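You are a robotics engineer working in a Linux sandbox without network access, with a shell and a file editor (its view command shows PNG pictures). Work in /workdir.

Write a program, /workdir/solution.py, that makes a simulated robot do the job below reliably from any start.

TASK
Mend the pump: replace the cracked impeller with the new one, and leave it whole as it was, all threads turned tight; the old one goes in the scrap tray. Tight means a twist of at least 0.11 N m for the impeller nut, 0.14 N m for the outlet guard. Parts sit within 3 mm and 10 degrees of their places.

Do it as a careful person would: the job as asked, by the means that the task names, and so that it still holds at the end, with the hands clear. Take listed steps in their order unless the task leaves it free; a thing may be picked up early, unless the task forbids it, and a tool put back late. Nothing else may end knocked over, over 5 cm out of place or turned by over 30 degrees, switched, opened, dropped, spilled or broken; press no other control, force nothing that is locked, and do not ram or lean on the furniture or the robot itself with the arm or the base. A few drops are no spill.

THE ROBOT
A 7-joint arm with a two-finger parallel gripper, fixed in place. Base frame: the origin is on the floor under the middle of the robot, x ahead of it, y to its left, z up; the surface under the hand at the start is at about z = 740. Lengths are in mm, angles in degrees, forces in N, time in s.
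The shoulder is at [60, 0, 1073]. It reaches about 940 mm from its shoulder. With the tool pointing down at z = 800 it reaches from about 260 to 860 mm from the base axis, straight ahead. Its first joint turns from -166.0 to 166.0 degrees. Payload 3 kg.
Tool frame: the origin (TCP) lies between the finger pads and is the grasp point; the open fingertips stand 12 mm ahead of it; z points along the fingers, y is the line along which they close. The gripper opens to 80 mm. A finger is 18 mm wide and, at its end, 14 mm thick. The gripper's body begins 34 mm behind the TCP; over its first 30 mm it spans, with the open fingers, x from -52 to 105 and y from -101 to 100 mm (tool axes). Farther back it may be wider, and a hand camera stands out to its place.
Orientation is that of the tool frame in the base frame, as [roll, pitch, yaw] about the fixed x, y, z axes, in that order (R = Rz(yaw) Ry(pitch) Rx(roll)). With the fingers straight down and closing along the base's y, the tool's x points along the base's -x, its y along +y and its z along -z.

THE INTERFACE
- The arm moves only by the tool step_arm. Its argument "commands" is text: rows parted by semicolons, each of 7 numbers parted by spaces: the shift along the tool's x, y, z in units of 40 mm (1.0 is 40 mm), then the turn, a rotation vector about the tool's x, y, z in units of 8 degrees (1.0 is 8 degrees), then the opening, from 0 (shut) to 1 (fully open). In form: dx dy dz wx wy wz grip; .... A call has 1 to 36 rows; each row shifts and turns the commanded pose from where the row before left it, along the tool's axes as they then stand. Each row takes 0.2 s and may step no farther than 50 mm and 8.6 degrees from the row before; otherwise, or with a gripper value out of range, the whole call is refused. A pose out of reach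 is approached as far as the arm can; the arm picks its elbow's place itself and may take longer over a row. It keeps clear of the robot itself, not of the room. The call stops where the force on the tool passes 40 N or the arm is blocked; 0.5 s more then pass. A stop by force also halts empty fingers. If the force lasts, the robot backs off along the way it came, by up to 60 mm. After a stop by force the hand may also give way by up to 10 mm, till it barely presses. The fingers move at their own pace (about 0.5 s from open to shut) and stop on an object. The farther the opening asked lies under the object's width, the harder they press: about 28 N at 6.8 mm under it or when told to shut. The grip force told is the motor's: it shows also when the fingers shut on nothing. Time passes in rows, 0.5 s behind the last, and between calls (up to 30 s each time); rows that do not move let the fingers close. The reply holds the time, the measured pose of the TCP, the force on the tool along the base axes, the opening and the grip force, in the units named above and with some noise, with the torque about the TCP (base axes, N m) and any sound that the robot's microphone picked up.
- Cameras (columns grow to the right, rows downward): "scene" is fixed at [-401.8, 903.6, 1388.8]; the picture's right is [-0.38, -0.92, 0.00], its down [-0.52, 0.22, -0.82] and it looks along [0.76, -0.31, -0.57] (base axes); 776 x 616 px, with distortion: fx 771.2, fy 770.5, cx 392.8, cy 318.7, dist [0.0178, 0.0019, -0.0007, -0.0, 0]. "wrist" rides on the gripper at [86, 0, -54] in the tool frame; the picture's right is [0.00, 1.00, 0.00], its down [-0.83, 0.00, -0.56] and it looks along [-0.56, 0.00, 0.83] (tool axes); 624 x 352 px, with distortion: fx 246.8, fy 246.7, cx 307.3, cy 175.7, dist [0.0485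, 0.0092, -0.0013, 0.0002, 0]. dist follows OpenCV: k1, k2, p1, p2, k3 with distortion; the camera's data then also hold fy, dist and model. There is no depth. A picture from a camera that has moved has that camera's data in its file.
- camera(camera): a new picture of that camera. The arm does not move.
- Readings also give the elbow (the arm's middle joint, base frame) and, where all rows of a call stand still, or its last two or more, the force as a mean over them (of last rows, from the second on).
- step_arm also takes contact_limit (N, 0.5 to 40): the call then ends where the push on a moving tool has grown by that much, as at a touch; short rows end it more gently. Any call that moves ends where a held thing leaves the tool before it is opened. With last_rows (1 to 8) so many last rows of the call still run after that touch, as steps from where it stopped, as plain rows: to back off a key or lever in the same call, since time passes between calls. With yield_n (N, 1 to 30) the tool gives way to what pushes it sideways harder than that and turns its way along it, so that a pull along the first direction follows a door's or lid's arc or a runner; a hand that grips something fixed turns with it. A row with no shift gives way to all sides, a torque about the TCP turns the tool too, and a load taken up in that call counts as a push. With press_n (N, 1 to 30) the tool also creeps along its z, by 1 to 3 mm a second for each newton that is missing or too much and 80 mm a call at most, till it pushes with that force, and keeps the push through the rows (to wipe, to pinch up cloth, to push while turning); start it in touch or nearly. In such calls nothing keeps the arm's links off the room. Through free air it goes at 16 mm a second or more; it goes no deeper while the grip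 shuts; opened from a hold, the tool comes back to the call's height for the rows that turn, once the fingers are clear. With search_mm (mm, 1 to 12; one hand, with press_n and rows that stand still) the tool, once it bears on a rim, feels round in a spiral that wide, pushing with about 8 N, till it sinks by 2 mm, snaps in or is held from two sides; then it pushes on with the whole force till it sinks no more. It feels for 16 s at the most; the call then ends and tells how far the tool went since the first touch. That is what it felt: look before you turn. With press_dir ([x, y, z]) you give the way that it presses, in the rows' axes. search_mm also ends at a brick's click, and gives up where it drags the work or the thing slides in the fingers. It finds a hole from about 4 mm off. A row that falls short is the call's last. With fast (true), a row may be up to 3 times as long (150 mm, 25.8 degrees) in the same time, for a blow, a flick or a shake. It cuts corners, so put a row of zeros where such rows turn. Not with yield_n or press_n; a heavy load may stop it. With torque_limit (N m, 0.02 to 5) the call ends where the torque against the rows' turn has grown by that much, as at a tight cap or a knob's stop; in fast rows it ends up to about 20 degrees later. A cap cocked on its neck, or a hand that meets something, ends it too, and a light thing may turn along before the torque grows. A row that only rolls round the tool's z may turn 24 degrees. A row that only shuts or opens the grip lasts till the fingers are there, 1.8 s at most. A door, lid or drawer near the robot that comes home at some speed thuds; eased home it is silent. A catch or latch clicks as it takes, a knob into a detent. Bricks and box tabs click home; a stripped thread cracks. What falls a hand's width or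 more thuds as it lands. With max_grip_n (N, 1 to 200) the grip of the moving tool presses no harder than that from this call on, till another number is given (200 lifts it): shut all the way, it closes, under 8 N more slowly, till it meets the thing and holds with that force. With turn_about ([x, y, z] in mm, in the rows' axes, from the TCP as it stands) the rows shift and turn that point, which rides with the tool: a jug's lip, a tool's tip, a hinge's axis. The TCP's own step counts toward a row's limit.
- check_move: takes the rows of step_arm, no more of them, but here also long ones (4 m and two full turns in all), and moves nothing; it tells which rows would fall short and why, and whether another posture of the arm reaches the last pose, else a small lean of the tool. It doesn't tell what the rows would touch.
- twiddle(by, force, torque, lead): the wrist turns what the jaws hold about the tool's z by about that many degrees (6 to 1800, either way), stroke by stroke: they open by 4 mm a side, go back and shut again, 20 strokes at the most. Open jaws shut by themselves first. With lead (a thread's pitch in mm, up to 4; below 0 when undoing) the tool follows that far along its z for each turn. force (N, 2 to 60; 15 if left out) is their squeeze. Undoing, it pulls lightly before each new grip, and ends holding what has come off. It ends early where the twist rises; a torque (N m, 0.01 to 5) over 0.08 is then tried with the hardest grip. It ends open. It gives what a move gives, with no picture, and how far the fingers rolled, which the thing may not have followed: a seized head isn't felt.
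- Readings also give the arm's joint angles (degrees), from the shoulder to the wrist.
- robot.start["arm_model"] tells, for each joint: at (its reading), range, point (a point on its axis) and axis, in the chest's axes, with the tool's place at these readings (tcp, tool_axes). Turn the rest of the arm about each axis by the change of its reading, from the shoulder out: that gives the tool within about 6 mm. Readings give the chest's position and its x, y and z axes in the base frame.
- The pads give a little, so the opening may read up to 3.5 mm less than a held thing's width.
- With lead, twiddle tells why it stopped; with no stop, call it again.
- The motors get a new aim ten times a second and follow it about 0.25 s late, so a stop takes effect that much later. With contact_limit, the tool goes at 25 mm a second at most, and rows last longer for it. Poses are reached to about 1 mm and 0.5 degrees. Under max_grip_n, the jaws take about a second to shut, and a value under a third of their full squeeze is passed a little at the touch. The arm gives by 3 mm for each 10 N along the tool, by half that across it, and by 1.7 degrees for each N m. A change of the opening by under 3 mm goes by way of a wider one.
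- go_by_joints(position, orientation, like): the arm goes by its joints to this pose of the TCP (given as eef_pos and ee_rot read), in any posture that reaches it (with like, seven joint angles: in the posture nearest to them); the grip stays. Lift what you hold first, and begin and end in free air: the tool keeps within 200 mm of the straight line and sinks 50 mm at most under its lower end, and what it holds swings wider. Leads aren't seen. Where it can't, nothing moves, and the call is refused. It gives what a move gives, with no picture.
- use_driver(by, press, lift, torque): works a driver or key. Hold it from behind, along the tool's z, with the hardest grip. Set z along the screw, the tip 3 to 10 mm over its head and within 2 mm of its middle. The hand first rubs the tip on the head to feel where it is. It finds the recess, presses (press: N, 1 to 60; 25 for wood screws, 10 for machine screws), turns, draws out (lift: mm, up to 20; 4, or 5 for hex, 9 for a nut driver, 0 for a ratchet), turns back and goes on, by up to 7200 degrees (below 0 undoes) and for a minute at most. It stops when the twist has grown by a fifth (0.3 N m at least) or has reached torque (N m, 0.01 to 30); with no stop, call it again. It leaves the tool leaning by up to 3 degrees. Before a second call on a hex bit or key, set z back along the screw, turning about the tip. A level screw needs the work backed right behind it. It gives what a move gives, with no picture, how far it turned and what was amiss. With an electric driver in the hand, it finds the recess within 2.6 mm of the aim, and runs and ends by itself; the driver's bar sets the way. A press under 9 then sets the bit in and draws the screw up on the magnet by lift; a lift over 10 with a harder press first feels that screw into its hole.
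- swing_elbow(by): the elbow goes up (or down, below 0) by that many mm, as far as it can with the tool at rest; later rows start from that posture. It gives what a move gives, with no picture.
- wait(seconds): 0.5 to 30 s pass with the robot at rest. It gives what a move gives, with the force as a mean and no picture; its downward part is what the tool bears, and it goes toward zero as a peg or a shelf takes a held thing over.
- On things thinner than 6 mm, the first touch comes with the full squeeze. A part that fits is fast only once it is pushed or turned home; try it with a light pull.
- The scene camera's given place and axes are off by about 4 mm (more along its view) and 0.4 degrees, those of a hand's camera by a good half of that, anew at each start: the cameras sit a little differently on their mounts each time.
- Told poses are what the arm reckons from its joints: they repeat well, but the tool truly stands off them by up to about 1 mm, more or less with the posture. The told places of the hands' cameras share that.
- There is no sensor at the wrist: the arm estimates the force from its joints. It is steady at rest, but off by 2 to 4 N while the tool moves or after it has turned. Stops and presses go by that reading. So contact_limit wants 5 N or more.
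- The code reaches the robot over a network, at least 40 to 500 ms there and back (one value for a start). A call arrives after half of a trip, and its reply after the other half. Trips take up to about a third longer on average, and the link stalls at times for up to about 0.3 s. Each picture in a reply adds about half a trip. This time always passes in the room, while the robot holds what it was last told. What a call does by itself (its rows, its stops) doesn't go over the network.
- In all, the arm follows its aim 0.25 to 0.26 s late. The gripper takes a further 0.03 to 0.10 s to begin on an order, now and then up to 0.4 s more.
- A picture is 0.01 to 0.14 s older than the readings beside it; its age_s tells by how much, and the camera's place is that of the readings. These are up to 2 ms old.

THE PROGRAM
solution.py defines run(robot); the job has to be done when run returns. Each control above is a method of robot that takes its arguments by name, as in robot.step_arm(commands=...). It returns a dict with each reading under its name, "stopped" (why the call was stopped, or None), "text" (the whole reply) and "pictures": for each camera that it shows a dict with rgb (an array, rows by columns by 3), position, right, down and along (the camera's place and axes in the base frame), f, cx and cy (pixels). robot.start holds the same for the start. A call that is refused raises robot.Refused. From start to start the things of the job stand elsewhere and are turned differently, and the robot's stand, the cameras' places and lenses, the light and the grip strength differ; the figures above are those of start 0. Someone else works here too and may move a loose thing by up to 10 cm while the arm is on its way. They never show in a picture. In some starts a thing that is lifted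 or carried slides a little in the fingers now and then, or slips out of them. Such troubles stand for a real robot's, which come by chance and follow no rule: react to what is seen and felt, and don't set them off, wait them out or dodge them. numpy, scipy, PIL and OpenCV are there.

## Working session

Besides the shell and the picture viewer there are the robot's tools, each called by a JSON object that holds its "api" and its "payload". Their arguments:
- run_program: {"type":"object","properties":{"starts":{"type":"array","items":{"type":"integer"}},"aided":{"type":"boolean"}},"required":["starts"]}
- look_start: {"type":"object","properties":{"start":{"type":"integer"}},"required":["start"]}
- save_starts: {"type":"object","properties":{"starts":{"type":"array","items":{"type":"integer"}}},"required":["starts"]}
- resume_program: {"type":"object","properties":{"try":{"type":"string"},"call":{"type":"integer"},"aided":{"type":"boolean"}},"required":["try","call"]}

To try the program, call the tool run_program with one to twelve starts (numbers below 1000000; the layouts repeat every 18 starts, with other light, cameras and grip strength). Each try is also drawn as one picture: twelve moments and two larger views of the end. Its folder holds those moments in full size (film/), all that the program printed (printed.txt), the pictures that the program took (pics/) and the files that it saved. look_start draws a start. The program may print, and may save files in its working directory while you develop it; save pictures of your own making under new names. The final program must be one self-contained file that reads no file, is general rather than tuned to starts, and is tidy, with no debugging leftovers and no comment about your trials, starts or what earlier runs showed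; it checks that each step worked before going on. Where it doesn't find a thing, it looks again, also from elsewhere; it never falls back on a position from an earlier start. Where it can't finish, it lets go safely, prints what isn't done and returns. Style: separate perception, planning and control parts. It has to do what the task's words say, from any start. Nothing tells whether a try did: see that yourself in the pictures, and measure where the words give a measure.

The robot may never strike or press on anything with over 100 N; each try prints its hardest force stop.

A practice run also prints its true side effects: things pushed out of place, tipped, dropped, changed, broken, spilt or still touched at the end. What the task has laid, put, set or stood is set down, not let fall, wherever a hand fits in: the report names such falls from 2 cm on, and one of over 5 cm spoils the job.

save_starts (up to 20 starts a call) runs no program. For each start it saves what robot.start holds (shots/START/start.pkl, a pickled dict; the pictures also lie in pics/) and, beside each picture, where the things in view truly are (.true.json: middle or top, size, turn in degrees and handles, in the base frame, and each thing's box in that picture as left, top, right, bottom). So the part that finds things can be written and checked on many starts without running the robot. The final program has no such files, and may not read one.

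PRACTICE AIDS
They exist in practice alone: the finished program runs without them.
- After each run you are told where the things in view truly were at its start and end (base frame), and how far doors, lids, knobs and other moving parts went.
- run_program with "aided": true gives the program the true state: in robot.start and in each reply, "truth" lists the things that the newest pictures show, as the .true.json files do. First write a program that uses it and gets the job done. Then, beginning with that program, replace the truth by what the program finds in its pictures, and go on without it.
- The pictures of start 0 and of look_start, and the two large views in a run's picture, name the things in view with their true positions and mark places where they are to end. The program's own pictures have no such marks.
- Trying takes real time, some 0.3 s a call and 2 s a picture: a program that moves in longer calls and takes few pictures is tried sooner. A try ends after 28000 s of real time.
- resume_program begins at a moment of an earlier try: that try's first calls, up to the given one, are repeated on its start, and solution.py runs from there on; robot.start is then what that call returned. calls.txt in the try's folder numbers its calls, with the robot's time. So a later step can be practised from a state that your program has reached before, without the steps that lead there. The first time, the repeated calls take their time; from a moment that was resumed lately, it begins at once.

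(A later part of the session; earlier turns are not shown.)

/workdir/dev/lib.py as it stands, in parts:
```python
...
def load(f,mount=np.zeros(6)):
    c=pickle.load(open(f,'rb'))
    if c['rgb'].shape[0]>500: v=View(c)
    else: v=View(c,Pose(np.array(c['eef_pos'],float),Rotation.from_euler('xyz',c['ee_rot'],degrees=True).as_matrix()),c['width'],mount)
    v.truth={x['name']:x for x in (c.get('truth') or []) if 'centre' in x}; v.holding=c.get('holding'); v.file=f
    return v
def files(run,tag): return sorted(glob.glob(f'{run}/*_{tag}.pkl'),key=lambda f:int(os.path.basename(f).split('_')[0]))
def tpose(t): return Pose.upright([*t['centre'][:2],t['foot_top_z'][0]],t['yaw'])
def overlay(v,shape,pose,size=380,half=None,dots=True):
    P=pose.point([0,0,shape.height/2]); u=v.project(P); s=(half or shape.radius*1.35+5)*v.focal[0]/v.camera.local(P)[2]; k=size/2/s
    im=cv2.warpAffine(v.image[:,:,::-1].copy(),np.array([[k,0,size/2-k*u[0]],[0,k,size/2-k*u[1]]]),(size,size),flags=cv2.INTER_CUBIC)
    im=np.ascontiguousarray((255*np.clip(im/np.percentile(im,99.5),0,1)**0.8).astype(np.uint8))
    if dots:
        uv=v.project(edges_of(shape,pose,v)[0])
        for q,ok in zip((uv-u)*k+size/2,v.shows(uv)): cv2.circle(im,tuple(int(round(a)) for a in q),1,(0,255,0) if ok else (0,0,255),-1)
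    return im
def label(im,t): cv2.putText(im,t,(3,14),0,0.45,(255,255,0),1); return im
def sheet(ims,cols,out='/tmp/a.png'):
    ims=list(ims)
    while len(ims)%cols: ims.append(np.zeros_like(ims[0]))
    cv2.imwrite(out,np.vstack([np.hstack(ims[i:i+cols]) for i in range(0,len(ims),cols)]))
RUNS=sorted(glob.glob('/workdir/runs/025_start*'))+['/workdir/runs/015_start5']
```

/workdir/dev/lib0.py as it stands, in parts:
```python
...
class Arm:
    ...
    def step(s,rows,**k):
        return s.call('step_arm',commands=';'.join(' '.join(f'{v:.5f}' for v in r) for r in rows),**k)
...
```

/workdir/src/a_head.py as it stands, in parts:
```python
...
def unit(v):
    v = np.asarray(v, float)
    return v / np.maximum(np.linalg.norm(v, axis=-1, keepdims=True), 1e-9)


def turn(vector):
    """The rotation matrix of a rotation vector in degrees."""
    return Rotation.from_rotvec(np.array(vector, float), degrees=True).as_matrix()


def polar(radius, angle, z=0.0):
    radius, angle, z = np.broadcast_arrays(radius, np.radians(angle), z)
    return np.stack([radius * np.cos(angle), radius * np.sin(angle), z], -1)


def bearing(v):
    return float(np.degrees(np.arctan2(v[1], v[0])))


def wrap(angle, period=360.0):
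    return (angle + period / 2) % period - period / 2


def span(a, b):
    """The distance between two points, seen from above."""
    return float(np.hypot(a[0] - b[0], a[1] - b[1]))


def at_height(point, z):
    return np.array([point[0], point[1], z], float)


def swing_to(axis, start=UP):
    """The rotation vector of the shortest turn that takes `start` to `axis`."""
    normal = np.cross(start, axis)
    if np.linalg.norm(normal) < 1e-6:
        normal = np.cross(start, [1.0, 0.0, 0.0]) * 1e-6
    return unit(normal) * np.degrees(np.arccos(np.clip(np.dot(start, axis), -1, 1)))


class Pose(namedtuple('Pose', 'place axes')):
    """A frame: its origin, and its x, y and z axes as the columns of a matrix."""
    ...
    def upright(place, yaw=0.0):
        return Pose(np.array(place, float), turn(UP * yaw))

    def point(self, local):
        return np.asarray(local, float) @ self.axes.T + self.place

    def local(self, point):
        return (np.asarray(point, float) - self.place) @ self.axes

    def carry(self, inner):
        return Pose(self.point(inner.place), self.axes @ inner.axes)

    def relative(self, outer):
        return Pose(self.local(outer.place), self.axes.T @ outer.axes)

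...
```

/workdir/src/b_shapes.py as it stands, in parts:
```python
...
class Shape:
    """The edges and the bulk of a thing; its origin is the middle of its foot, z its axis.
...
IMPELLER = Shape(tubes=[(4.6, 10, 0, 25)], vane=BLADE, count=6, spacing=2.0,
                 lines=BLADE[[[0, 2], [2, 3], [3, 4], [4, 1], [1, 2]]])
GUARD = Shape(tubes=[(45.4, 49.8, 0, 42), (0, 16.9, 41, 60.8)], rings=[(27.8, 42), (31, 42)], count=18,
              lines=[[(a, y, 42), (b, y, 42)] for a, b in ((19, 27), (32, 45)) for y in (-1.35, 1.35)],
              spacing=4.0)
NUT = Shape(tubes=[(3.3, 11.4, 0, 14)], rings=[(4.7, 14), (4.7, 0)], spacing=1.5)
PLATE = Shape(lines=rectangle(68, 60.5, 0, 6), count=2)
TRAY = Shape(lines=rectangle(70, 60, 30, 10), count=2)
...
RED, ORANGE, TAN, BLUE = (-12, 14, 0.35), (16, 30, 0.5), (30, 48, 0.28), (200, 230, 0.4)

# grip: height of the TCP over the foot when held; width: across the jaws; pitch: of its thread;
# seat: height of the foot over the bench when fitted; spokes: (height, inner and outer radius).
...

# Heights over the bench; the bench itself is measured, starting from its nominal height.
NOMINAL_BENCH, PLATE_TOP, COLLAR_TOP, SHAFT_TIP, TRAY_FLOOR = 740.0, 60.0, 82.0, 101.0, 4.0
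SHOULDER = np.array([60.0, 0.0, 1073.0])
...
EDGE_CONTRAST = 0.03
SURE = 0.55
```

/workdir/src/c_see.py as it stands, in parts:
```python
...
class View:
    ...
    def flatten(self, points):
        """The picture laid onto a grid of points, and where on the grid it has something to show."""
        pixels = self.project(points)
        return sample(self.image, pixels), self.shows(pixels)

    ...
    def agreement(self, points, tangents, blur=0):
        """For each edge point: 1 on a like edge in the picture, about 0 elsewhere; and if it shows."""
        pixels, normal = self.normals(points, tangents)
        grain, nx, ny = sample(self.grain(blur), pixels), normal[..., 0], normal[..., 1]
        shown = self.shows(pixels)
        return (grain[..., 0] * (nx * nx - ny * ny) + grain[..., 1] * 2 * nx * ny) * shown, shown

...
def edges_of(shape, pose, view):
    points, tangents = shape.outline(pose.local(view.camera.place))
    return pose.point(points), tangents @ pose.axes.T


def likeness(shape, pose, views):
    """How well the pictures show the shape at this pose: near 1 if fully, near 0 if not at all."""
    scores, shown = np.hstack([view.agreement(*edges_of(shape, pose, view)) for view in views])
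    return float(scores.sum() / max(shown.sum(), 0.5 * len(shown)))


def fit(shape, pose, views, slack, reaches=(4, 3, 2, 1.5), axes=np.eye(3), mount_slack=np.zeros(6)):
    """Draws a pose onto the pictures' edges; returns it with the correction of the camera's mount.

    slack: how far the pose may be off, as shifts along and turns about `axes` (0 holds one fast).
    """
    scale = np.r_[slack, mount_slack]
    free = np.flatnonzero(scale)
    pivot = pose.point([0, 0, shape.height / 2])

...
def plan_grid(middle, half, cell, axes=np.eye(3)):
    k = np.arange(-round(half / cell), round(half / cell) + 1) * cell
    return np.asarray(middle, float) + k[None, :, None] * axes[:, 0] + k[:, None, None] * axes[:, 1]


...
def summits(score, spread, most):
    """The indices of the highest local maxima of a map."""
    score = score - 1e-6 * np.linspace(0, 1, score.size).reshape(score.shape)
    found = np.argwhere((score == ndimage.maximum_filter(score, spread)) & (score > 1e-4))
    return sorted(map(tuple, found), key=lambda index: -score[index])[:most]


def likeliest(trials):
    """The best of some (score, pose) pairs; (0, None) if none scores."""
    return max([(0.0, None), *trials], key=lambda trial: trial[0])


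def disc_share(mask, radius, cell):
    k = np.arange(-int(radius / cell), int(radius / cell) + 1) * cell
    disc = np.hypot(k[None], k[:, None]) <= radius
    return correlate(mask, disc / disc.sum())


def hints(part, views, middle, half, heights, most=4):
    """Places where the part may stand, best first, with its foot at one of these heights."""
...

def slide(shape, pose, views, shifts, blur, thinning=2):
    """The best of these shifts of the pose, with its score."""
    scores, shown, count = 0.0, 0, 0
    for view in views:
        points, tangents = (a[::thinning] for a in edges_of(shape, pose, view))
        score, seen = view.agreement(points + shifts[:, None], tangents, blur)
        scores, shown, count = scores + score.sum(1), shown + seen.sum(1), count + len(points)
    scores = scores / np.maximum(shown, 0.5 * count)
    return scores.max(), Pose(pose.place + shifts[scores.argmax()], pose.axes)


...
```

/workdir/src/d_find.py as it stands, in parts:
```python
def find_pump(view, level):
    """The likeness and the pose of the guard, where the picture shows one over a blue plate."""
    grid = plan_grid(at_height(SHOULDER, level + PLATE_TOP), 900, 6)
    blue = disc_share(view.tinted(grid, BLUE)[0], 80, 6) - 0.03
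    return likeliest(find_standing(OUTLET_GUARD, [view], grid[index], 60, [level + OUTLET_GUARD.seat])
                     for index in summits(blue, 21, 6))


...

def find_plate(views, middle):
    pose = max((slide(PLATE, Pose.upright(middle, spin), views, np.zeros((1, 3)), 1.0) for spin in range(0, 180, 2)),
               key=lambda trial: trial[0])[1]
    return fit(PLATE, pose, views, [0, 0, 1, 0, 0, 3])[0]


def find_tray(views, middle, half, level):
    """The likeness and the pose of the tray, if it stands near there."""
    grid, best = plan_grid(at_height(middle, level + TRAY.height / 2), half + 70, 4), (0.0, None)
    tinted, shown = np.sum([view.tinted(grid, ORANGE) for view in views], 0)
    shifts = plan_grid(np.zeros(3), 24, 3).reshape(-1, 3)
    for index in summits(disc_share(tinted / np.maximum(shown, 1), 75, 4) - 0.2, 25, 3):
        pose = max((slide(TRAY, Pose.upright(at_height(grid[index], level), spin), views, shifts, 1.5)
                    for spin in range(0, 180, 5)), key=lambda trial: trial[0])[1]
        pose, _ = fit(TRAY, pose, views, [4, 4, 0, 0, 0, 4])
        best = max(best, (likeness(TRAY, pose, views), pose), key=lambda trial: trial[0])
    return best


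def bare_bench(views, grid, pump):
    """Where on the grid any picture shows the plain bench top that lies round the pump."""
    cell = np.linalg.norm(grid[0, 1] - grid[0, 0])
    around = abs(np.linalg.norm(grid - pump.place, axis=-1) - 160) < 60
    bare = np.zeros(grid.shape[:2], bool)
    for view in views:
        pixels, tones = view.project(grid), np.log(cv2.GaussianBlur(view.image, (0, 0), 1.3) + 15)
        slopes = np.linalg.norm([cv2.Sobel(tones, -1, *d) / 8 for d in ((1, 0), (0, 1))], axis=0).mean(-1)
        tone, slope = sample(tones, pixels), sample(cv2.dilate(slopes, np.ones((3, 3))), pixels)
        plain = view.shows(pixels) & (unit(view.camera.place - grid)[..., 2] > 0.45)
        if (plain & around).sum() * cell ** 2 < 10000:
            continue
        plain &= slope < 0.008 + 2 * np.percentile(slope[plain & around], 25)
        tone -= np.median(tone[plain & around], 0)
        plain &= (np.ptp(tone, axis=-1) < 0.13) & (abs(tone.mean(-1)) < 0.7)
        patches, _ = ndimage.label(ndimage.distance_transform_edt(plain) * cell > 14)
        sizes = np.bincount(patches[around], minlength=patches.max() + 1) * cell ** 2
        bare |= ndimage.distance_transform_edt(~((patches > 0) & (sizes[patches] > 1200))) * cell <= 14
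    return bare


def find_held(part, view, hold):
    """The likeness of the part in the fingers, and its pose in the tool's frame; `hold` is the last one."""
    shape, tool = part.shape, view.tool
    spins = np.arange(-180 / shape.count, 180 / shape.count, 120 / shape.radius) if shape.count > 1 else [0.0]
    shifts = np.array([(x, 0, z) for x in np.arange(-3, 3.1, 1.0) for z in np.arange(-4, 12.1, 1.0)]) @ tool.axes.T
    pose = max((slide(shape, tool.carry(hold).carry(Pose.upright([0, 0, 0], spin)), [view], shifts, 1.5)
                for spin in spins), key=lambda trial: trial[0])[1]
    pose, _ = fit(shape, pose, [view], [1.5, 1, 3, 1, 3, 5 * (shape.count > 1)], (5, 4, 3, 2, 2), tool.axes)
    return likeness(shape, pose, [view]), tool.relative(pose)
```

View /tmp/a.png

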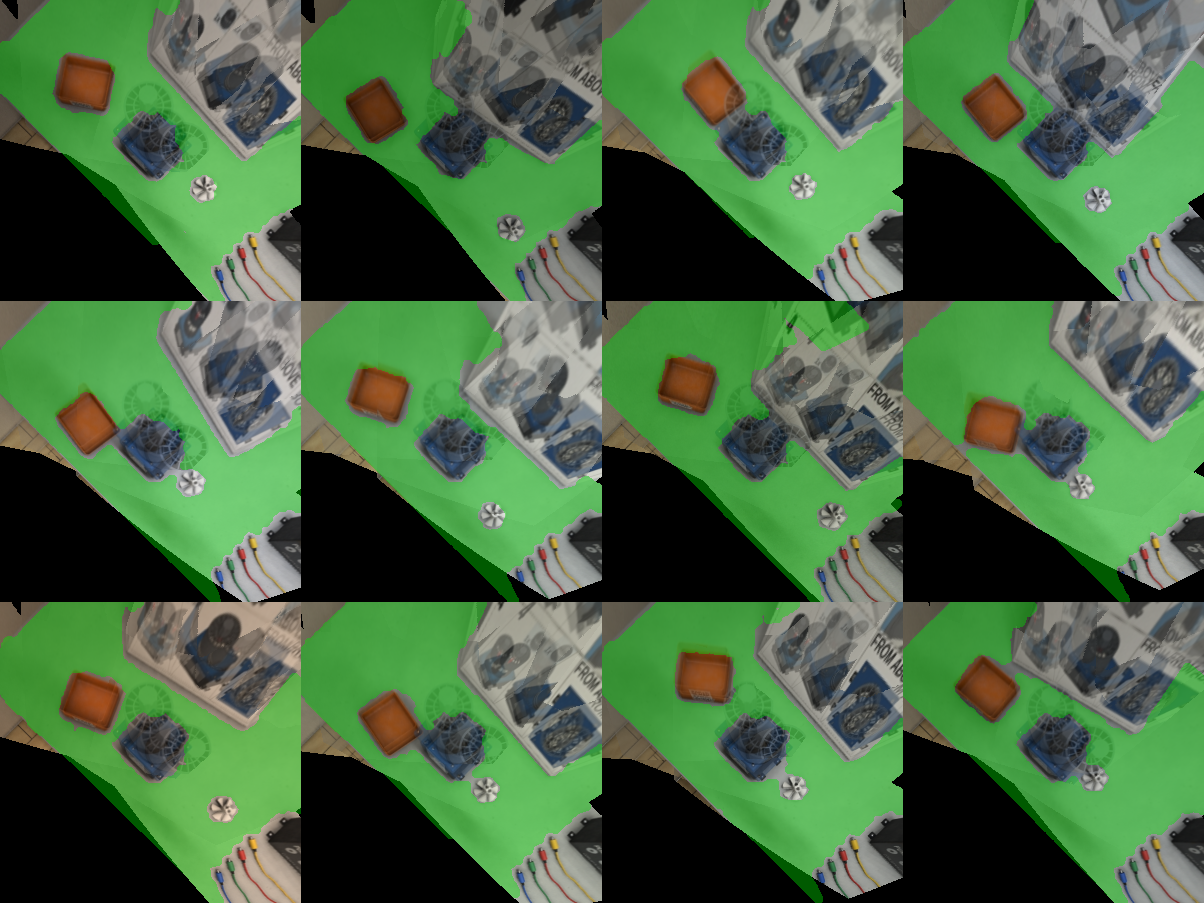

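```bash
cd /workdir; cat > dev/test_held.py <<'E'
import sys; sys.path.insert(0,'/workdir/dev')
from lib import *
MT=pickle.load(open('dev/mounts.pkl','rb'))
PARTS={p.name:p for p in (OUTLET_GUARD,IMPELLER_NUT,OLD_IMPELLER,NEW_IMPELLER)}
R={}; ims=[]
for run in RUNS:
    for f in sorted(glob.glob(run+'/*.pkl')):
        tag=f.split('/')[-1][3:-4]
        if not tag.startswith(('lift','above','over','low')): continue
        v=load(f,MT[run][1]); n=v.holding
        if not n or n not in v.truth: continue
        part=PARTS[n]; t=v.truth[n]; t0=time.time()
        if v.tool.tilt>3: continue
        s,h=find_held(part,v,Pose(np.array([0,0,part.grip]),turn([180,0,0])))
        T=v.tool.relative(tpose(t)); P=v.tool.carry(h); c=part.shape.count
        e=h.place-T.place; R.setdefault((n,tag[:3]),[]).append((s,*e,P.tilt-t['tilt'],wrap(P.yaw-t['yaw'],360/c) if c>1 else 0,time.time()-t0,t['tilt'],*(T.place-[0,0,part.grip])))
        if (np.abs(e).max()>2 or s<0.4) and len(ims)<12: ims.append(label(overlay(v,part.shape,P,300),f'{f[18:]} {s:.2f} {e.round(1)}'))
for k,r in R.items():
    r=np.array(r); print(k,len(r),'score',np.percentile(r[:,0],[0,50]),'mean',r[:,1:6].mean(0),'sd',r[:,1:6].std(0),'max',abs(r[:,1:6]).max(0),'true',abs(r[:,7:]).max(0).round(1))
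if ims: sheet(ims,4)
E
python3 dev/test_held.py
```

```text
(no output)
```

```bash
cd /workdir; python3 - <<'E'
import pickle,glob
for f in sorted(glob.glob('runs/025_start10/*.pkl'))[10:13]:
    c=pickle.load(open(f,'rb')); print(f,c['holding'],c['ee_rot'],[x['name'] for x in c['truth']])
E
sed -i 's/if v.tool.tilt>3: continue/if v.tool.tilt<177: continue/' dev/test_held.py; python3 dev/test_held.py
```

```text
runs/025_start10/10_lift_ard.pkl outlet guard [-179.9, 0.0, 59.4] ['new impeller', 'impeller nut', 'outlet guard', 'cracked impeller', 'scrap tray', 'pump unit leaflet', 'scrap tray', 'red plug', 'green plug']
runs/025_start10/11_above_ard.pkl outlet guard [-179.9, 0.0, -154.7] ['new impeller', 'impeller nut', 'outlet guard', 'cracked impeller', 'scrap tray', 'blue plug', 'green plug', 'red plug', 'yellow plug']
runs/025_start10/12_down_ard.pkl outlet guard [179.9, -0.2, -154.2] ['new impeller', 'impeller nut', 'outlet guard', 'cracked impeller', 'scrap tray', 'blue plug', 'green plug', 'red plug', 'yellow plug']
('outlet guard', 'lif') 30 score [0.62 0.68] mean [-0.02 -0.03  0.12  0.27 -0.5 ] sd [0.4  0.49 0.41 0.2  1.3 ] max [0.94 1.27 1.01 0.55 3.79] true [1.  2.2 1.2 4.1]
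('outlet guard', 'abo') 14 score [0.62 0.68] mean [ 0.04 -0.04  0.01  0.25  0.42] sd [0.39 0.31 0.5  0.26 0.9 ] max [0.72 0.63 0.8  0.57 3.49] true [1.  1.8 0.8 9.5]
('impeller nut', 'lif') 25 score [0.61 0.74] mean [-2.58 -0.29  1.66  0.35  0.  ] sd [1.41 0.47 0.77 0.63 0.  ] max [4.99 1.14 3.62 1.63 0.  ] true [2.  1.7 1.2 2.3]
('impeller nut', 'abo') 12 score [0.64 0.72] mean [-2.52 -0.03  1.74  0.19  0.  ] sd [0.95 0.4  0.58 0.46 0.  ] max [3.95 0.82 2.56 0.72 0.  ] true [1.  1.1 0.9 3.4]
('cracked impeller', 'lif') 24 score [0.67 0.72] mean [0.29 0.07 0.   1.39 0.39] sd [0.41 0.44 0.3  0.45 0.41] max [0.78 1.01 0.48 2.35 1.14] true [0.  1.4 0.8 2. ]
('cracked impeller', 'abo') 8 score [0.69 0.71] mean [-0.18 -0.07 -0.44  0.81  0.05] sd [0.3  0.34 0.73 0.4  0.29] max [0.65 0.63 2.01 1.35 0.65] true [2.  1.3 1.7 5.1]
('new impeller', 'lif') 12 score [0.59 0.67] mean [-0.19  0.1   0.17  0.61  0.14] sd [0.44 0.51 0.38 0.41 0.43] max [0.99 0.93 0.85 1.18 0.89] true [1.  1.1 0.9 3.3]
('new impeller', 'ove') 12 score [0.65 0.72] mean [ 0.79  0.09 -0.59  0.95  0.18] sd [0.62 0.47 0.37 0.56 0.4 ] max [1.92 1.3  0.98 1.87 0.76] true [1.  1.9 0.9 3.8]
('impeller nut', 'ove') 12 score [0.69 0.75] mean [-2.53  0.08  1.37  0.2   0.  ] sd [1.   0.46 0.62 0.55 0.  ] max [4.18 1.08 2.52 1.25 0.  ] true [2.  1.8 0.9 2.2]
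('impeller nut', 'low') 12 score [0.67 0.77] mean [-2.57 -0.14  1.4   0.1   0.  ] sd [0.96 0.5  0.34 0.71 0.  ] max [4.06 1.14 1.96 1.35 0.  ] true [2.  1.8 1.2 2. ]
('outlet guard', 'ove') 12 score [0.66 0.69] mean [ 0.06  0.01 -0.11  0.21  0.09] sd [0.5  0.63 0.44 0.3  0.32] max [0.94 1.17 1.18 0.56 0.65] true [1.  1.  1.2 3.2]
('outlet guard', 'low') 12 score [0.67 0.73] mean [ 0.23 -0.33 -0.21  0.16 -0.03] sd [0.47 0.65 0.43 0.26 0.36] max [0.92 1.66 0.93 0.5  0.67] true [1.  1.9 1.7 7.9]
```

```bash
cd /workdir; cat > /tmp/m.py <<'E'
import sys; sys.path.insert(0,'/workdir/dev')
from lib import *
MT=pickle.load(open('dev/mounts.pkl','rb')); ims=[]
for run in RUNS[:4]:
    for tag in ('lift_nut','low_nut','pre_nut'):
        v=load(files(run,tag)[-1],MT[run][1]); ims.append(label(overlay(v,NUT,tpose(v.truth['impeller nut']),300),tag))
sheet(ims,4)
E
python3 /tmp/m.py
```

```text
(no output)
```

View /tmp/a.png

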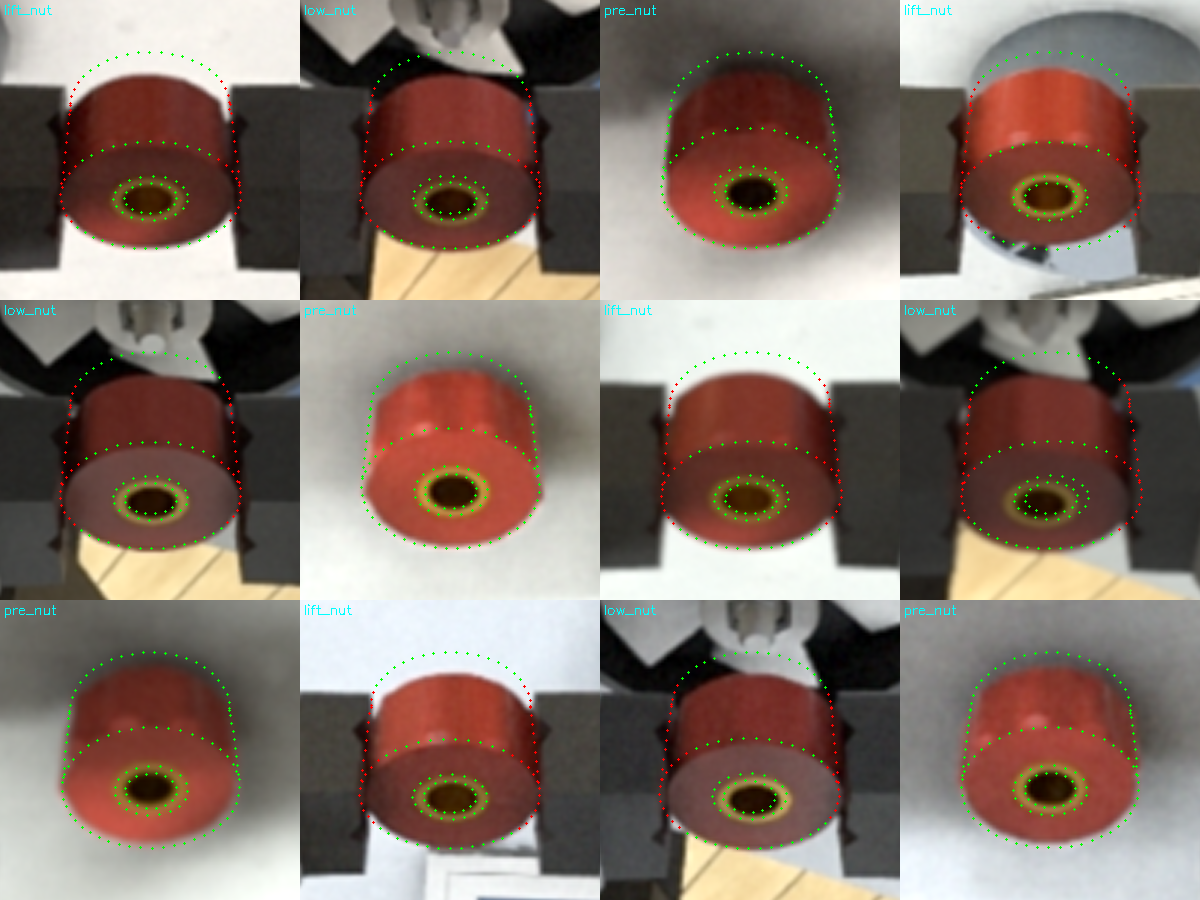

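```bash
cd /workdir; cat > /tmp/m.py <<'E'
import sys; sys.path.insert(0,'/workdir/dev')
from lib import *
MT=pickle.load(open('dev/mounts.pkl','rb')); ims=[]
VS=[load(f,MT[run][1]) for run in RUNS for tag in ('lift_nut','low_nut','over_nut') for f in files(run,tag)]
VS=[v for v in VS if 'impeller nut' in v.truth]
for zb in (3,4,5):
  for r in (11.0,11.4,11.8):
    sh=Shape(tubes=[(3.3, r, zb, 14)], rings=[(4.7, 14)], spacing=1.5); E=[]
    for v in VS:
        T=tpose(v.truth['impeller nut']); p,_=fit(sh,T,[v],[1.5,1,3,1,3,0],(5,4,3,2,2),v.tool.axes)
        E.append([likeness(sh,p,[v]),*(v.tool.local(p.place)-v.tool.local(T.place)),p.tilt])
    print(zb,r,np.mean(E,0),np.std(E,0))
run='/workdir/runs/025_start14'
for f in files(run,'lost'):
    v=load(f,MT[run][1]); t=v.truth.get('impeller nut')
    if t: ims.append(overlay(v,NUT,tpose(t),300,dots=False))
for run in RUNS[:8]:
    v=load(files(run,'open')[1],MT[run][1]); v=load(files(run,'pre_nut')[0],MT[run][1]); ims.append(overlay(v,NUT,tpose(v.truth['impeller nut']),300,dots=False))
sheet(ims[:8],4)
E
python3 /tmp/m.py
```

```text
3 11.0 [ 0.89  0.14 -0.15 -0.17  0.32] [0.03 0.35 0.49 0.43 0.19]
3 11.4 [ 0.88 -0.69 -0.15  0.46  0.93] [0.03 0.38 0.49 0.44 0.29]
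3 11.8 [ 0.88 -1.15 -0.15  0.86  1.89] [0.03 0.46 0.49 0.46 0.27]
4 11.0 [ 0.88  1.28 -0.15 -0.79  0.57] [0.03 0.33 0.48 0.44 0.27]
4 11.4 [ 0.88  1.05 -0.15 -0.5   1.53] [0.03 0.28 0.49 0.42 0.31]
4 11.8 [ 0.88  0.57 -0.15 -0.09  2.34] [0.03 0.34 0.49 0.43 0.31]
5 11.0 [ 0.73 -0.38 -0.15  0.11  0.31] [0.04 0.18 0.49 0.39 0.21]
5 11.4 [ 0.77 -0.29 -0.15  0.24  1.12] [0.05 0.17 0.48 0.4  0.29]
5 11.8 [ 0.81  0.1  -0.15  0.17  2.29] [0.05 0.25 0.48 0.41 0.29]
```

View /tmp/a.png

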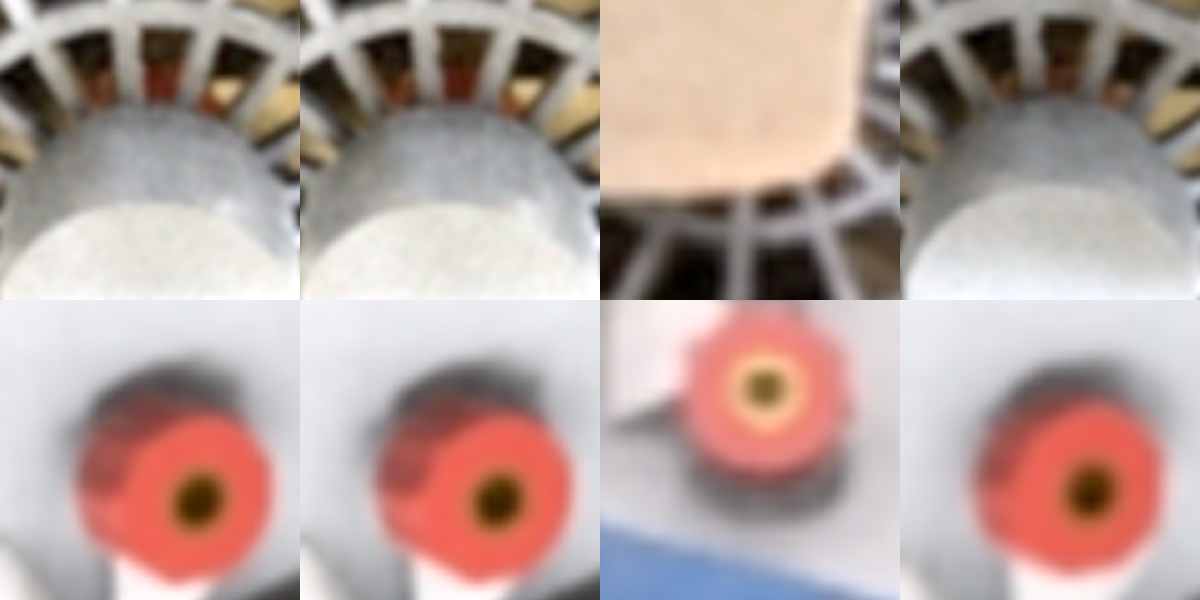

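```bash
cd /workdir; python3 - <<'E'
s=open('src/b_shapes.py').read()
s=s.replace("NUT = Shape(tubes=[(3.3, 11.4, 0, 14)], rings=[(4.7, 14), (4.7, 0)], spacing=1.5)","NUT = Shape(tubes=[(3.3, 11.1, 3, 14), (3.3, 6, 0, 3)], rings=[(4.7, 14)], spacing=1.5)")
a=s.index('# grip: height'); b=s.index('# Heights over the bench')
s=s[:a]+'''# spokes: (height, inner and outer radius); grip: height of the TCP over the foot when held;
# width: across the jaws; pitch: of its thread; seat: height of the foot over the bench when fitted.
Part = namedtuple('Part', 'name shape colour spokes grip width pitch seat')
OUTLET_GUARD = Part('outlet guard', GUARD, None, (42, 19, 45), 56.5, 34.0, 4.0, 70.0)
IMPELLER_NUT = Part('impeller nut', NUT, RED, None, 13.5, 22.5, 1.0, 92.0)
OLD_IMPELLER = Part('cracked impeller', IMPELLER, TAN, (8, 15, 35), 27.0, 19.0, 0.0, 67.0)
NEW_IMPELLER = Part('new impeller', IMPELLER, None, (8, 15, 35), 27.0, 19.0, 0.0, 67.0)

'''+s[b:]
s=s.replace("SURE = 0.55","SURE, LIKELY = 0.52, 0.38")
open('src/b_shapes.py','w').write(s)

s=open('src/c_see.py').read()
a=s.index('def likeness'); b=s.index('def fit(')
s=s[:a]+'''def likeness(shape, pose, views):
    """How well the two best pictures show the shape at this pose: near 1 if fully, near 0 if not."""
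    scores = [score.sum() / max(shown.sum(), 0.5 * len(shown), 1)
              for score, shown in (view.agreement(*edges_of(shape, pose, view)) for view in views)]
    return float(np.mean(sorted(scores)[-2:]))


'''+s[b:]
a=s.index('def slide(')
s=s[:a]+'''def slide(shape, poses, views, shifts, blur):
    """The best of these poses under any of these shifts."""
    trials = []
    for pose in poses:
        scores, shown, count = 0.0, 0, 0
        for view in views:
            points, tangents = (a[::2] for a in edges_of(shape, pose, view))
            score, seen = view.agreement(points + shifts[:, None], tangents, blur)
            scores, shown, count = scores + score.sum(1), shown + seen.sum(1), count + len(points)
        scores = scores / np.maximum(shown, 0.5 * count)
        trials.append((scores.max(), Pose(pose.place + shifts[scores.argmax()], pose.axes)))
    return max(trials, key=lambda trial: trial[0])[1]


def lattice(x, y, z, step):
    """Shifts of up to x, y and z either way."""
    return np.array(list(itertools.product(*(np.arange(-(k // step), k // step + 1) * step for k in (x, y, z)))))


def spins(shape, pose, step):
    """The pose in all its distinct turns about its own axis, with the rim moving by `step` each time."""
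    angles = np.arange(0, 360 / shape.count, np.degrees(step / shape.radius)) if shape.count > 1 else [0.0]
    return [pose.carry(Pose.upright(np.zeros(3), angle)) for angle in angles]


def colour_fits(part, pose, views):
    """Whether the thing at this pose has the part's colour; the new impeller is not tan."""
    skin = pose.point(polar(8.0, np.arange(0, 360, 20), np.c_[[0.3, 0.6, 0.9]] * part.shape.height))
    if part.shape is IMPELLER:
        skin = pose.point(polar(np.c_[[20.0, 28.0]], np.arange(0, 360, 60), 7.0))
    tinted, shown = np.sum([np.sum(view.tinted(skin, part.colour or TAN), (1, 2)) for view in views], 0)
    return (tinted > 0.4 * shown) == (part.colour is not None) or part.shape is GUARD


def rated(part, pose, views):
    return likeness(part.shape, pose, views) * colour_fits(part, pose, views), pose


def track(part, pose, views, slack=6.0):
    """The likeness and the pose of a part that may have moved a little over whatever bears it."""
    shape = part.shape
    pose = slide(shape, spins(shape, pose, 3.0), views, lattice(slack, slack, 0, 1.5), 1.0)
    return rated(part, fit(shape, pose, views, [3, 3, 0, 0, 0, 5 * (shape.count > 1)], (3, 2, 1.5))[0], views)


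def find_standing(part, views, middle, half, level):
    """The likeness and the pose of the part, if it stands upright near there on this level."""
    return likeliest(track(part, Pose.upright(place), views) for place in hints(part, views, middle, half, [level]))


def find_part(part, views, middle, half, level):
    """The likeness and the pose of the part near there, at any height; it takes two views or more."""
    shape, found = part.shape, []
    for place in hints(part, views, middle, half, level + np.arange(0, 105, 8.0)):
        pose = slide(shape, spins(shape, Pose.upright(place), 3.0), views, lattice(6, 6, 8, 2.0), 1.0)
        found.append(rated(part, fit(shape, pose, views, [3, 3, 4, 8, 8, 5])[0], views))
    return likeliest(found)


def measure_height(part, pose, views):
    """The likeness and the pose of a part that sits on the pump's axis, at about this height."""
    shape = part.shape
    pose = slide(shape, spins(shape, pose, 3.0), views, lattice(0, 0, 12, 1.0), 1.0)
    return rated(part, fit(shape, pose, views, [0, 0, 3, 0, 0, 5 * (shape.count > 1)], (3, 2, 1.5))[0], views)
'''
open('src/c_see.py','w').write(s)

s=open('src/d_find.py').read()
s=s.replace("60, [level + OUTLET_GUARD.seat])","60, level + OUTLET_GUARD.seat)")
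a=s.index('def find_plate'); b=s.index('def bare_bench')
s=s[:a]+'''def find_plate(views, middle):
    pose = slide(PLATE, spins(PLATE, Pose.upright(middle), 3.0), views, np.zeros((1, 3)), 1.0)
    return fit(PLATE, pose, views, [0, 0, 1, 0, 0, 3])[0]


def find_tray(views, middle, half, level):
    """The likeness and the pose of the tray, if it stands near there."""
    grid, found = plan_grid(at_height(middle, level + TRAY.height / 2), half + TRAY.radius, 4), []
    tinted, shown = np.sum([view.tinted(grid, ORANGE) for view in views], 0)
    for index in summits(disc_share(tinted / np.maximum(shown, 1), 75, 4) - 0.2, 25, 3):
        poses = spins(TRAY, Pose.upright(at_height(grid[index], level)), 7.0)
        pose, _ = fit(TRAY, slide(TRAY, poses, views, lattice(24, 24, 0, 3.0), 1.5), views, [4, 4, 0, 0, 0, 4])
        found.append((max(likeness(TRAY, pose, [view]) for view in views), pose))
    return likeliest(found)


'''+s[b:]
a=s.index('def find_held')
s=s[:a]+'''def find_held(part, view, hold):
    """The likeness of the part in the fingers, and its pose in the tool's frame; `hold` is the last one."""
    shape, tool = part.shape, view.tool
    shifts = (lattice(2, 0, 8, 1.0) + [0, 0, 4]) @ tool.axes.T
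    pose = slide(shape, spins(shape, tool.carry(hold), 2.0), [view], shifts, 1.5)
    pose, _ = fit(shape, pose, [view], [1.5, 1, 3, 1, 3, 5 * (shape.count > 1)], (5, 4, 3, 2, 2), tool.axes)
    return likeness(shape, pose, [view]), tool.relative(pose)
'''
open('src/d_find.py','w').write(s)
E
cat > src/e_plan.py <<'E'


# ------------------------------------------------------------------------------------------------
# Planning
# ------------------------------------------------------------------------------------------------

FLIP = np.diag([1.0, -1.0, -1.0])
YAW_RANGE = (-105.0, 195.0)  # how far the wrist may turn from its easy yaw
MOST_LEAN = 42.0
JAW_PLAY = 18.0  # the jaws open this much wider than the part
PAD_DEPTH = 6.5  # the middle of what is gripped lies this far ahead of the TCP


class Aim(namedtuple('Aim', 'place yaw lean', defaults=[np.zeros(3)])):
    """A pose of the tool: yaw counts whole turns, lean is a rotation vector off the plumb line."""

    @staticmethod
    def of(tool, near_yaw=None):
        plumb = Pose(tool.place, tool.axes @ FLIP)
        near_yaw = easy_yaw(tool.place) + np.mean(YAW_RANGE) if near_yaw is None else near_yaw
        return Aim(tool.place, near_yaw + wrap(plumb.yaw - near_yaw), swing_to(plumb.axis))

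    @staticmethod
    def over(place, z, twist=0.0):
        return Aim(at_height(place, z), easy_yaw(place) + twist)

    @property
    def tool(self):
        return Pose(self.place, turn(self.lean) @ turn(UP * self.yaw) @ FLIP)

    def shifted(self, shift):
        return self._replace(place=self.place + shift)

    def backed(self, distance):
        return self.shifted(-distance * self.tool.axis)

    def raised_to(self, z):
        return self._replace(place=at_height(self.place, max(z, self.place[2])))


def easy_yaw(place):
    """The tool's yaw with the wrist unturned; the camera then faces away from the robot."""
    return 180.0 + bearing(place - SHOULDER)


def stretch(tool):
    """How far the wrist would have to go beyond a comfortable reach; below 0 if it need not."""
    x, y, z = tool.local(SHOULDER)
    return max(np.hypot(np.hypot(x, y) - 88, z + 210) - 704, 260 - span(tool.place, SHOULDER))


def within_reach(aim):
    """The aim, drawn towards the robot as far as the arm needs it."""
    while stretch(aim.tool) > 0 and span(aim.place, SHOULDER) > 400:
        aim = aim.shifted(5 * unit(at_height(SHOULDER - aim.place, 0)))
    return aim


def rows_between(start, goal, step, swivel=8.0):
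    """The shifts and turns, in the tool's own axes, of a straight move in even steps."""
    twist = np.hypot(goal.yaw - start.yaw, np.linalg.norm(goal.lean - start.lean))
    count = int(np.ceil(max(np.linalg.norm(goal.place - start.place) / step, twist / swivel, 1)))
    tools = [Aim(*(a + (b - a) * k / count for a, b in zip(start, goal))).tool for k in range(count + 1)]
    steps = (before.relative(after) for before, after in zip(tools, tools[1:]))
    return [[*step.place, *Rotation.from_matrix(step.axes).as_rotvec(degrees=True)] for step in steps]


def routes(start, goal):
    """Ways to the goal: straight, or else round behind the robot's mast and back over the shoulder."""
    yield [start, goal]
    radius, angle = span(start.place, SHOULDER), bearing(start.place - SHOULDER)
    side, low, axis = np.sign(angle), start.place[2], at_height(SHOULDER, 0)
    for behind, high, (across, near) in itertools.product((170, 180, 195), (1400, 1300),
                                                          ((225, 80), (180, 100), (270, 80))):
        yield [start,
               Aim(axis + polar(radius + 30, (angle + side * behind) / 2, low), start.yaw + side * 40),
               Aim(axis + polar(radius, side * behind, low), start.yaw + side * 90),
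               Aim(axis + polar(radius - 60, side * behind, high), start.yaw + side * 90),
               Aim(axis + polar(near, side * across, high), start.yaw + side * 60),
               Aim.over(axis + polar(300, side * 50), high),
               Aim.over(axis + polar(470, side * 50), 1100),
               goal]


def hand_boxes(opening):
    """The hand as (x from, x to, |y| from, |y| to, z up to, room wanted): body, camera, shanks, tips."""
    half = opening / 2
    return np.array([(-52, 45, -101, 101, -34, 8), (45, 105, -30, 30, -34, 8),
                     (-10, 10, half, half + 30, -12, 3), (-9, 9, half, half + 14, 12, 1.2)], float)


def distance_to_path(points, a, b):
    a, b, points = a[:2], b[:2], points[..., :2]
    share = np.clip(((points - a) * (b - a)).sum(-1) / np.maximum(((b - a) ** 2).sum(-1), 1), 0, 1)
    return np.linalg.norm(points - a - share[..., None] * (b - a), axis=-1)


class Bench:
    """What is known of the workplace, and the choices of spots and hand poses that follow from it."""

    def __init__(self, pump, grid, bare):
        self.pump, self.grid, self.bare = pump, grid, bare
        self.level = pump.place[2]
        self.tray, self.parts = None, {}
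        self.strange = np.empty((0, 3))

    def note_strange_things(self):
        """Whatever covers the bench and is not one of the job's things may be tall."""
        points = self.grid[::3, ::3][~self.bare[::3, ::3]]
        known = [(PLATE, self.pump), (TRAY, self.tray)] + [(part.shape, pose) for part, pose in self.parts.items()]
        self.strange = points[np.all([np.hypot(*(points - pose.place)[:, :2].T) > shape.radius + 20
                                      for shape, pose in known], 0)]

    def seat(self, part, yaw=0.0):
        return Pose.upright(self.pump.place + UP * part.seat, yaw)

    def on_axis(self, pose):
        return span(pose.place, self.pump.place) < 4 and pose.tilt < 8

    def in_tray(self, pose):
        return np.all(abs(self.tray.local(pose.point([0, 0, IMPELLER.height / 2]))) < [50, 40, 30])

    def solids(self):
        """Points on the pump, the tray and the parts that are not in the hand."""
        deck = lattice(68, 60, 0, 4.0) + UP * PLATE_TOP
        walls = [PLATE.points + UP * z for z in np.arange(PLATE_TOP, 0, -20)]
        collar = polar(np.c_[[44.0, 50.0]], np.arange(0, 360, 4), COLLAR_TOP).reshape(-1, 3)
        shaft = polar(4.0, np.arange(0, 360, 60), SHAFT_TIP)
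        return np.vstack([self.pump.point(np.vstack([deck, *walls, collar, shaft])), self.tray.point(TRAY.points)]
                         + [pose.point(part.shape.points) for part, pose in self.parts.items()])

    def clear_height(self):
        """The height at which things pass over all that is known."""
        return self.solids()[:, 2].max() + 16

    def hindrance(self, aim, opening, solids):
        """A cost for a hand pose: out of reach, close to things, or over things of unknown height."""
        tool, twist = aim.tool, aim.yaw - easy_yaw(aim.place)
        if not YAW_RANGE[0] <= twist <= YAW_RANGE[1] or np.linalg.norm(aim.lean) > MOST_LEAN:
            return np.inf
        cost = 0.01 * abs(twist) + 30 * max(stretch(tool), 0)
        x, y, z = tool.local(solids).T
        for x0, x1, y0, y1, front, wanted in hand_boxes(opening):
            gaps = np.array([np.maximum(x0 - x, x - x1), np.maximum(y0 - abs(y), abs(y) - y1), z - front])
            room = np.min(np.linalg.norm(np.maximum(gaps, 0), axis=0) + np.minimum(gaps.max(0), 0))
            corners = tool.point(list(itertools.product((x0, x1), (-y1, y1), (front,))))
            room = min(room, corners[:, 2].min() - self.level)
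            cost += 2 * max(wanted - room, 0) + 20 * max(-room, 0)
        x, y, _ = Pose.upright(aim.place, aim.yaw).local(self.strange).T
        return cost + 0.2 * np.sum(((abs(x) < 55) & (abs(y) < 110)) | ((x > 0) & (x < 110) & (abs(y) < 35)))

    def grasp(self, part, shunned=()):
        """The best hand pose to take the part by, with the jaws across its axis."""
        pose, solids, trials = self.parts[part], self.solids(), []
        for pitch, spin in itertools.product(range(-80, 81, 10), range(0, 360, 10)):
            axes = pose.axes @ turn(UP * spin) @ FLIP @ turn([0, pitch, 0])
            aim = Aim.of(Pose(pose.point(UP * (part.grip - PAD_DEPTH)) - PAD_DEPTH * axes[:, 2], axes))
            cost = 3 * abs(pitch) + self.hindrance(aim, part.width + JAW_PLAY, solids)
            trials.append((cost + 40 * sum(abs(wrap(aim.yaw - yaw)) < 35 for yaw in shunned), aim))
        return min(trials, key=lambda trial: trial[0])[1]

    def release(self, part, hold, place):
        """The best hand pose to stand a part there, held as it is, and as upright as can be."""
        solids, trials = self.solids(), []
        middle = hold.point(UP * part.shape.height / 2)
        for tilt, spin in itertools.product(range(-60, 61, 5), range(0, 360, 10)):
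            axes = turn(UP * spin) @ turn(-swing_to(FLIP @ hold.axis)) @ FLIP @ turn([0, tilt, 0])
            lowest = (hold.point(part.shape.points) @ axes.T)[:, 2].min()
            aim = Aim.of(Pose(place - at_height(axes @ middle, lowest), axes))
            trials.append((3 * abs(tilt) + self.hindrance(aim, part.width + JAW_PLAY, solids), aim))
        return min(trials, key=lambda trial: trial[0])[1]

    def free_spot(self, part, start):
        """A place on the bench for the part: roomy, near, and with no other thing on the ways there."""
        cell = np.linalg.norm(self.grid[0, 1] - self.grid[0, 0])
        room = ndimage.distance_transform_edt(np.pad(self.bare, 1))[1:-1, 1:-1] * cell
        cost = 0.15 * np.linalg.norm((self.grid - self.pump.place)[..., :2], axis=-1)
        others = [(TRAY, self.tray)] + [(other.shape, pose) for other, pose in self.parts.items()]
        for shape, pose in [(PLATE, self.pump)] + others:
            apart = np.linalg.norm((self.grid - pose.place)[..., :2], axis=-1) - shape.radius
            room = np.minimum(room, apart + 15 * (shape in (PLATE, TRAY)))
            cost += 0.3 * np.maximum(105 + part.shape.radius / 2 - apart, 0)
        for shape, pose in others:
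            if not self.on_axis(pose):
                reach = shape.radius + part.shape.radius + 20
                cost += 0.5 * np.maximum(reach - distance_to_path(pose.place, start, self.grid[..., :2]), 0)
                cost += 0.5 * np.maximum(reach - distance_to_path(self.grid, self.pump.place, pose.place), 0)
        radius = np.linalg.norm((self.grid - SHOULDER)[..., :2], axis=-1)
        cost += 2 * np.maximum(abs(radius - 550) - 170, 0)
        cost += 0.8 * np.maximum(95 - room, 0) + 20 * np.maximum(part.shape.radius + 12 - room, 0)
        return self.grid[np.unravel_index(cost.argmin(), cost.shape)]

    def cover(self, place, radius):
        self.bare &= np.linalg.norm((self.grid - place)[..., :2], axis=-1) > radius
E
python3 - <<'E'
s=open('/workdir/src/e_plan.py').read()
s=s.replace('''    a, b, points = a[:2], b[:2], points[..., :2]
''','''    points, a, b = points[..., :2], a[..., :2], b[..., :2]
''').replace("start, self.grid[..., :2]), 0)","start, self.grid), 0)")
open('/workdir/src/e_plan.py','w').write(s)
E
cat > dev/test_plan.py <<'E'
import sys; sys.path.insert(0,'/workdir/dev')
from lib import *
MT=pickle.load(open('dev/mounts.pkl','rb')); ims=[]
for run in RUNS[:12]:
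    g,m=MT[run]; t0=time.time()
    V=[load(f,m) for f in files(run,'cal')]; S=[load(f,m) for f in files(run,'survey')]; sc=load(files(run,'scene')[0])
    pl=find_plate(V+S[:1],at_height(g,800)); pump=Pose(at_height(g,740),pl.axes)
    grid=plan_grid(pump.place,450,3); B=Bench(pump,grid,bare_bench(S+V[:1]+[sc],grid,pump))
    B.tray=find_tray(S,g,400,740)[1]; s,B.parts[NEW_IMPELLER]=find_standing(NEW_IMPELLER,S,g,400,740)
    B.note_strange_things(); B.parts[OLD_IMPELLER]=B.seat(OLD_IMPELLER); B.parts[IMPELLER_NUT]=B.seat(IMPELLER_NUT)
    im=sum(v.flatten(grid)[0]*v.flatten(grid)[1][...,None] for v in S)/np.maximum(1,sum(v.flatten(grid)[1] for v in S))[...,None]
    im=np.ascontiguousarray(im[:,:,::-1].clip(0,255).astype(np.uint8)); im[B.bare]=im[B.bare]*0.8+np.array([0,40,0])
    px=lambda p: ((np.asarray(p)[...,:2]-grid[0,0,:2])/3).round().astype(np.int32)
    def hand(a,c):
        cv2.polylines(im,[px(a.tool.point([(-52,-101,-34),(-52,101,-34),(45,101,-34),(45,30,-34),(105,30,-34),(105,-30,-34),(45,-30,-34),(45,-101,-34)]))],True,c,1)
    o=[]
    for part,c in ((OUTLET_GUARD,(255,0,0)),(IMPELLER_NUT,(0,0,255))):
        B.parts.pop(part,None); sp=B.free_spot(part,pump.place); a=B.release(part,Pose(UP*part.grip,FLIP),sp); B.parts[part]=Pose.upright(sp)
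        cv2.circle(im,tuple(px(sp)),int(part.shape.radius/3),c,2); hand(a,c); o.append((round(a.yaw-easy_yaw(sp)),round(np.linalg.norm(a.lean)),round(B.hindrance(a,part.width+18,B.solids()))))
    a=B.release(OLD_IMPELLER,Pose(UP*27,FLIP),B.tray.place+UP*4); hand(a,(0,255,255)); o.append((round(a.yaw-easy_yaw(a.place)),round(np.linalg.norm(a.lean)),round(B.hindrance(a,37,B.solids()))))
    a=B.grasp(NEW_IMPELLER); hand(a,(255,255,255)); o.append((round(a.yaw-easy_yaw(a.place)),round(np.linalg.norm(a.lean)),round(B.hindrance(a,37,B.solids()))))
    print(run[-7:],round(s,2),o,round(time.time()-t0,1)); ims.append(im[::-1])
sheet(ims[:12],4)
E
python3 dev/test_plan.py
```

```text
start10 0.65 [(176, 0, 2), (142, 0, 1), (-1, 0, 0), (4, 0, 0)] 3.1
start11 0.69 [(2, 0, 0), (36, 0, 3), (4, 0, 0), (-46, 0, 0)] 3.2
start12 0.61 [(164, 0, 2), (136, 0, 1), (21, 0, 0), (-5, 0, 0)] 2.9
start13 0.68 [(59, 0, 1), (177, 0, 2), (18, 0, 0), (-3, 0, 0)] 3.1
start14 0.63 [(155, 0, 2), (-20, 0, 9), (8, 5, 0), (82, 0, 1)] 3.1
start15 0.62 [(-2, 0, 0), (166, 0, 2), (1, 5, 1), (0, 0, 0)] 2.9
start16 0.68 [(-35, 0, 1), (139, 0, 1), (-4, 0, 0), (-105, 0, 1)] 3.2
_start4 0.66 [(1, 0, 0), (15, 0, 1), (9, 0, 1), (68, 0, 1)] 3.1
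_start6 0.63 [(-22, 0, 1), (-13, 0, 0), (3, 0, 0), (43, 0, 0)] 3.1
_start7 0.67 [(-25, 0, 2), (-7, 0, 0), (15, 0, 0), (68, 0, 1)] 2.8
_start8 0.65 [(109, 0, 1), (40, 0, 1), (14, 10, 0), (73, 0, 1)] 2.9
_start9 0.63 [(40, 0, 1), (163, 0, 2), (-5, 10, 0), (97, 0, 1)] 2.8
```

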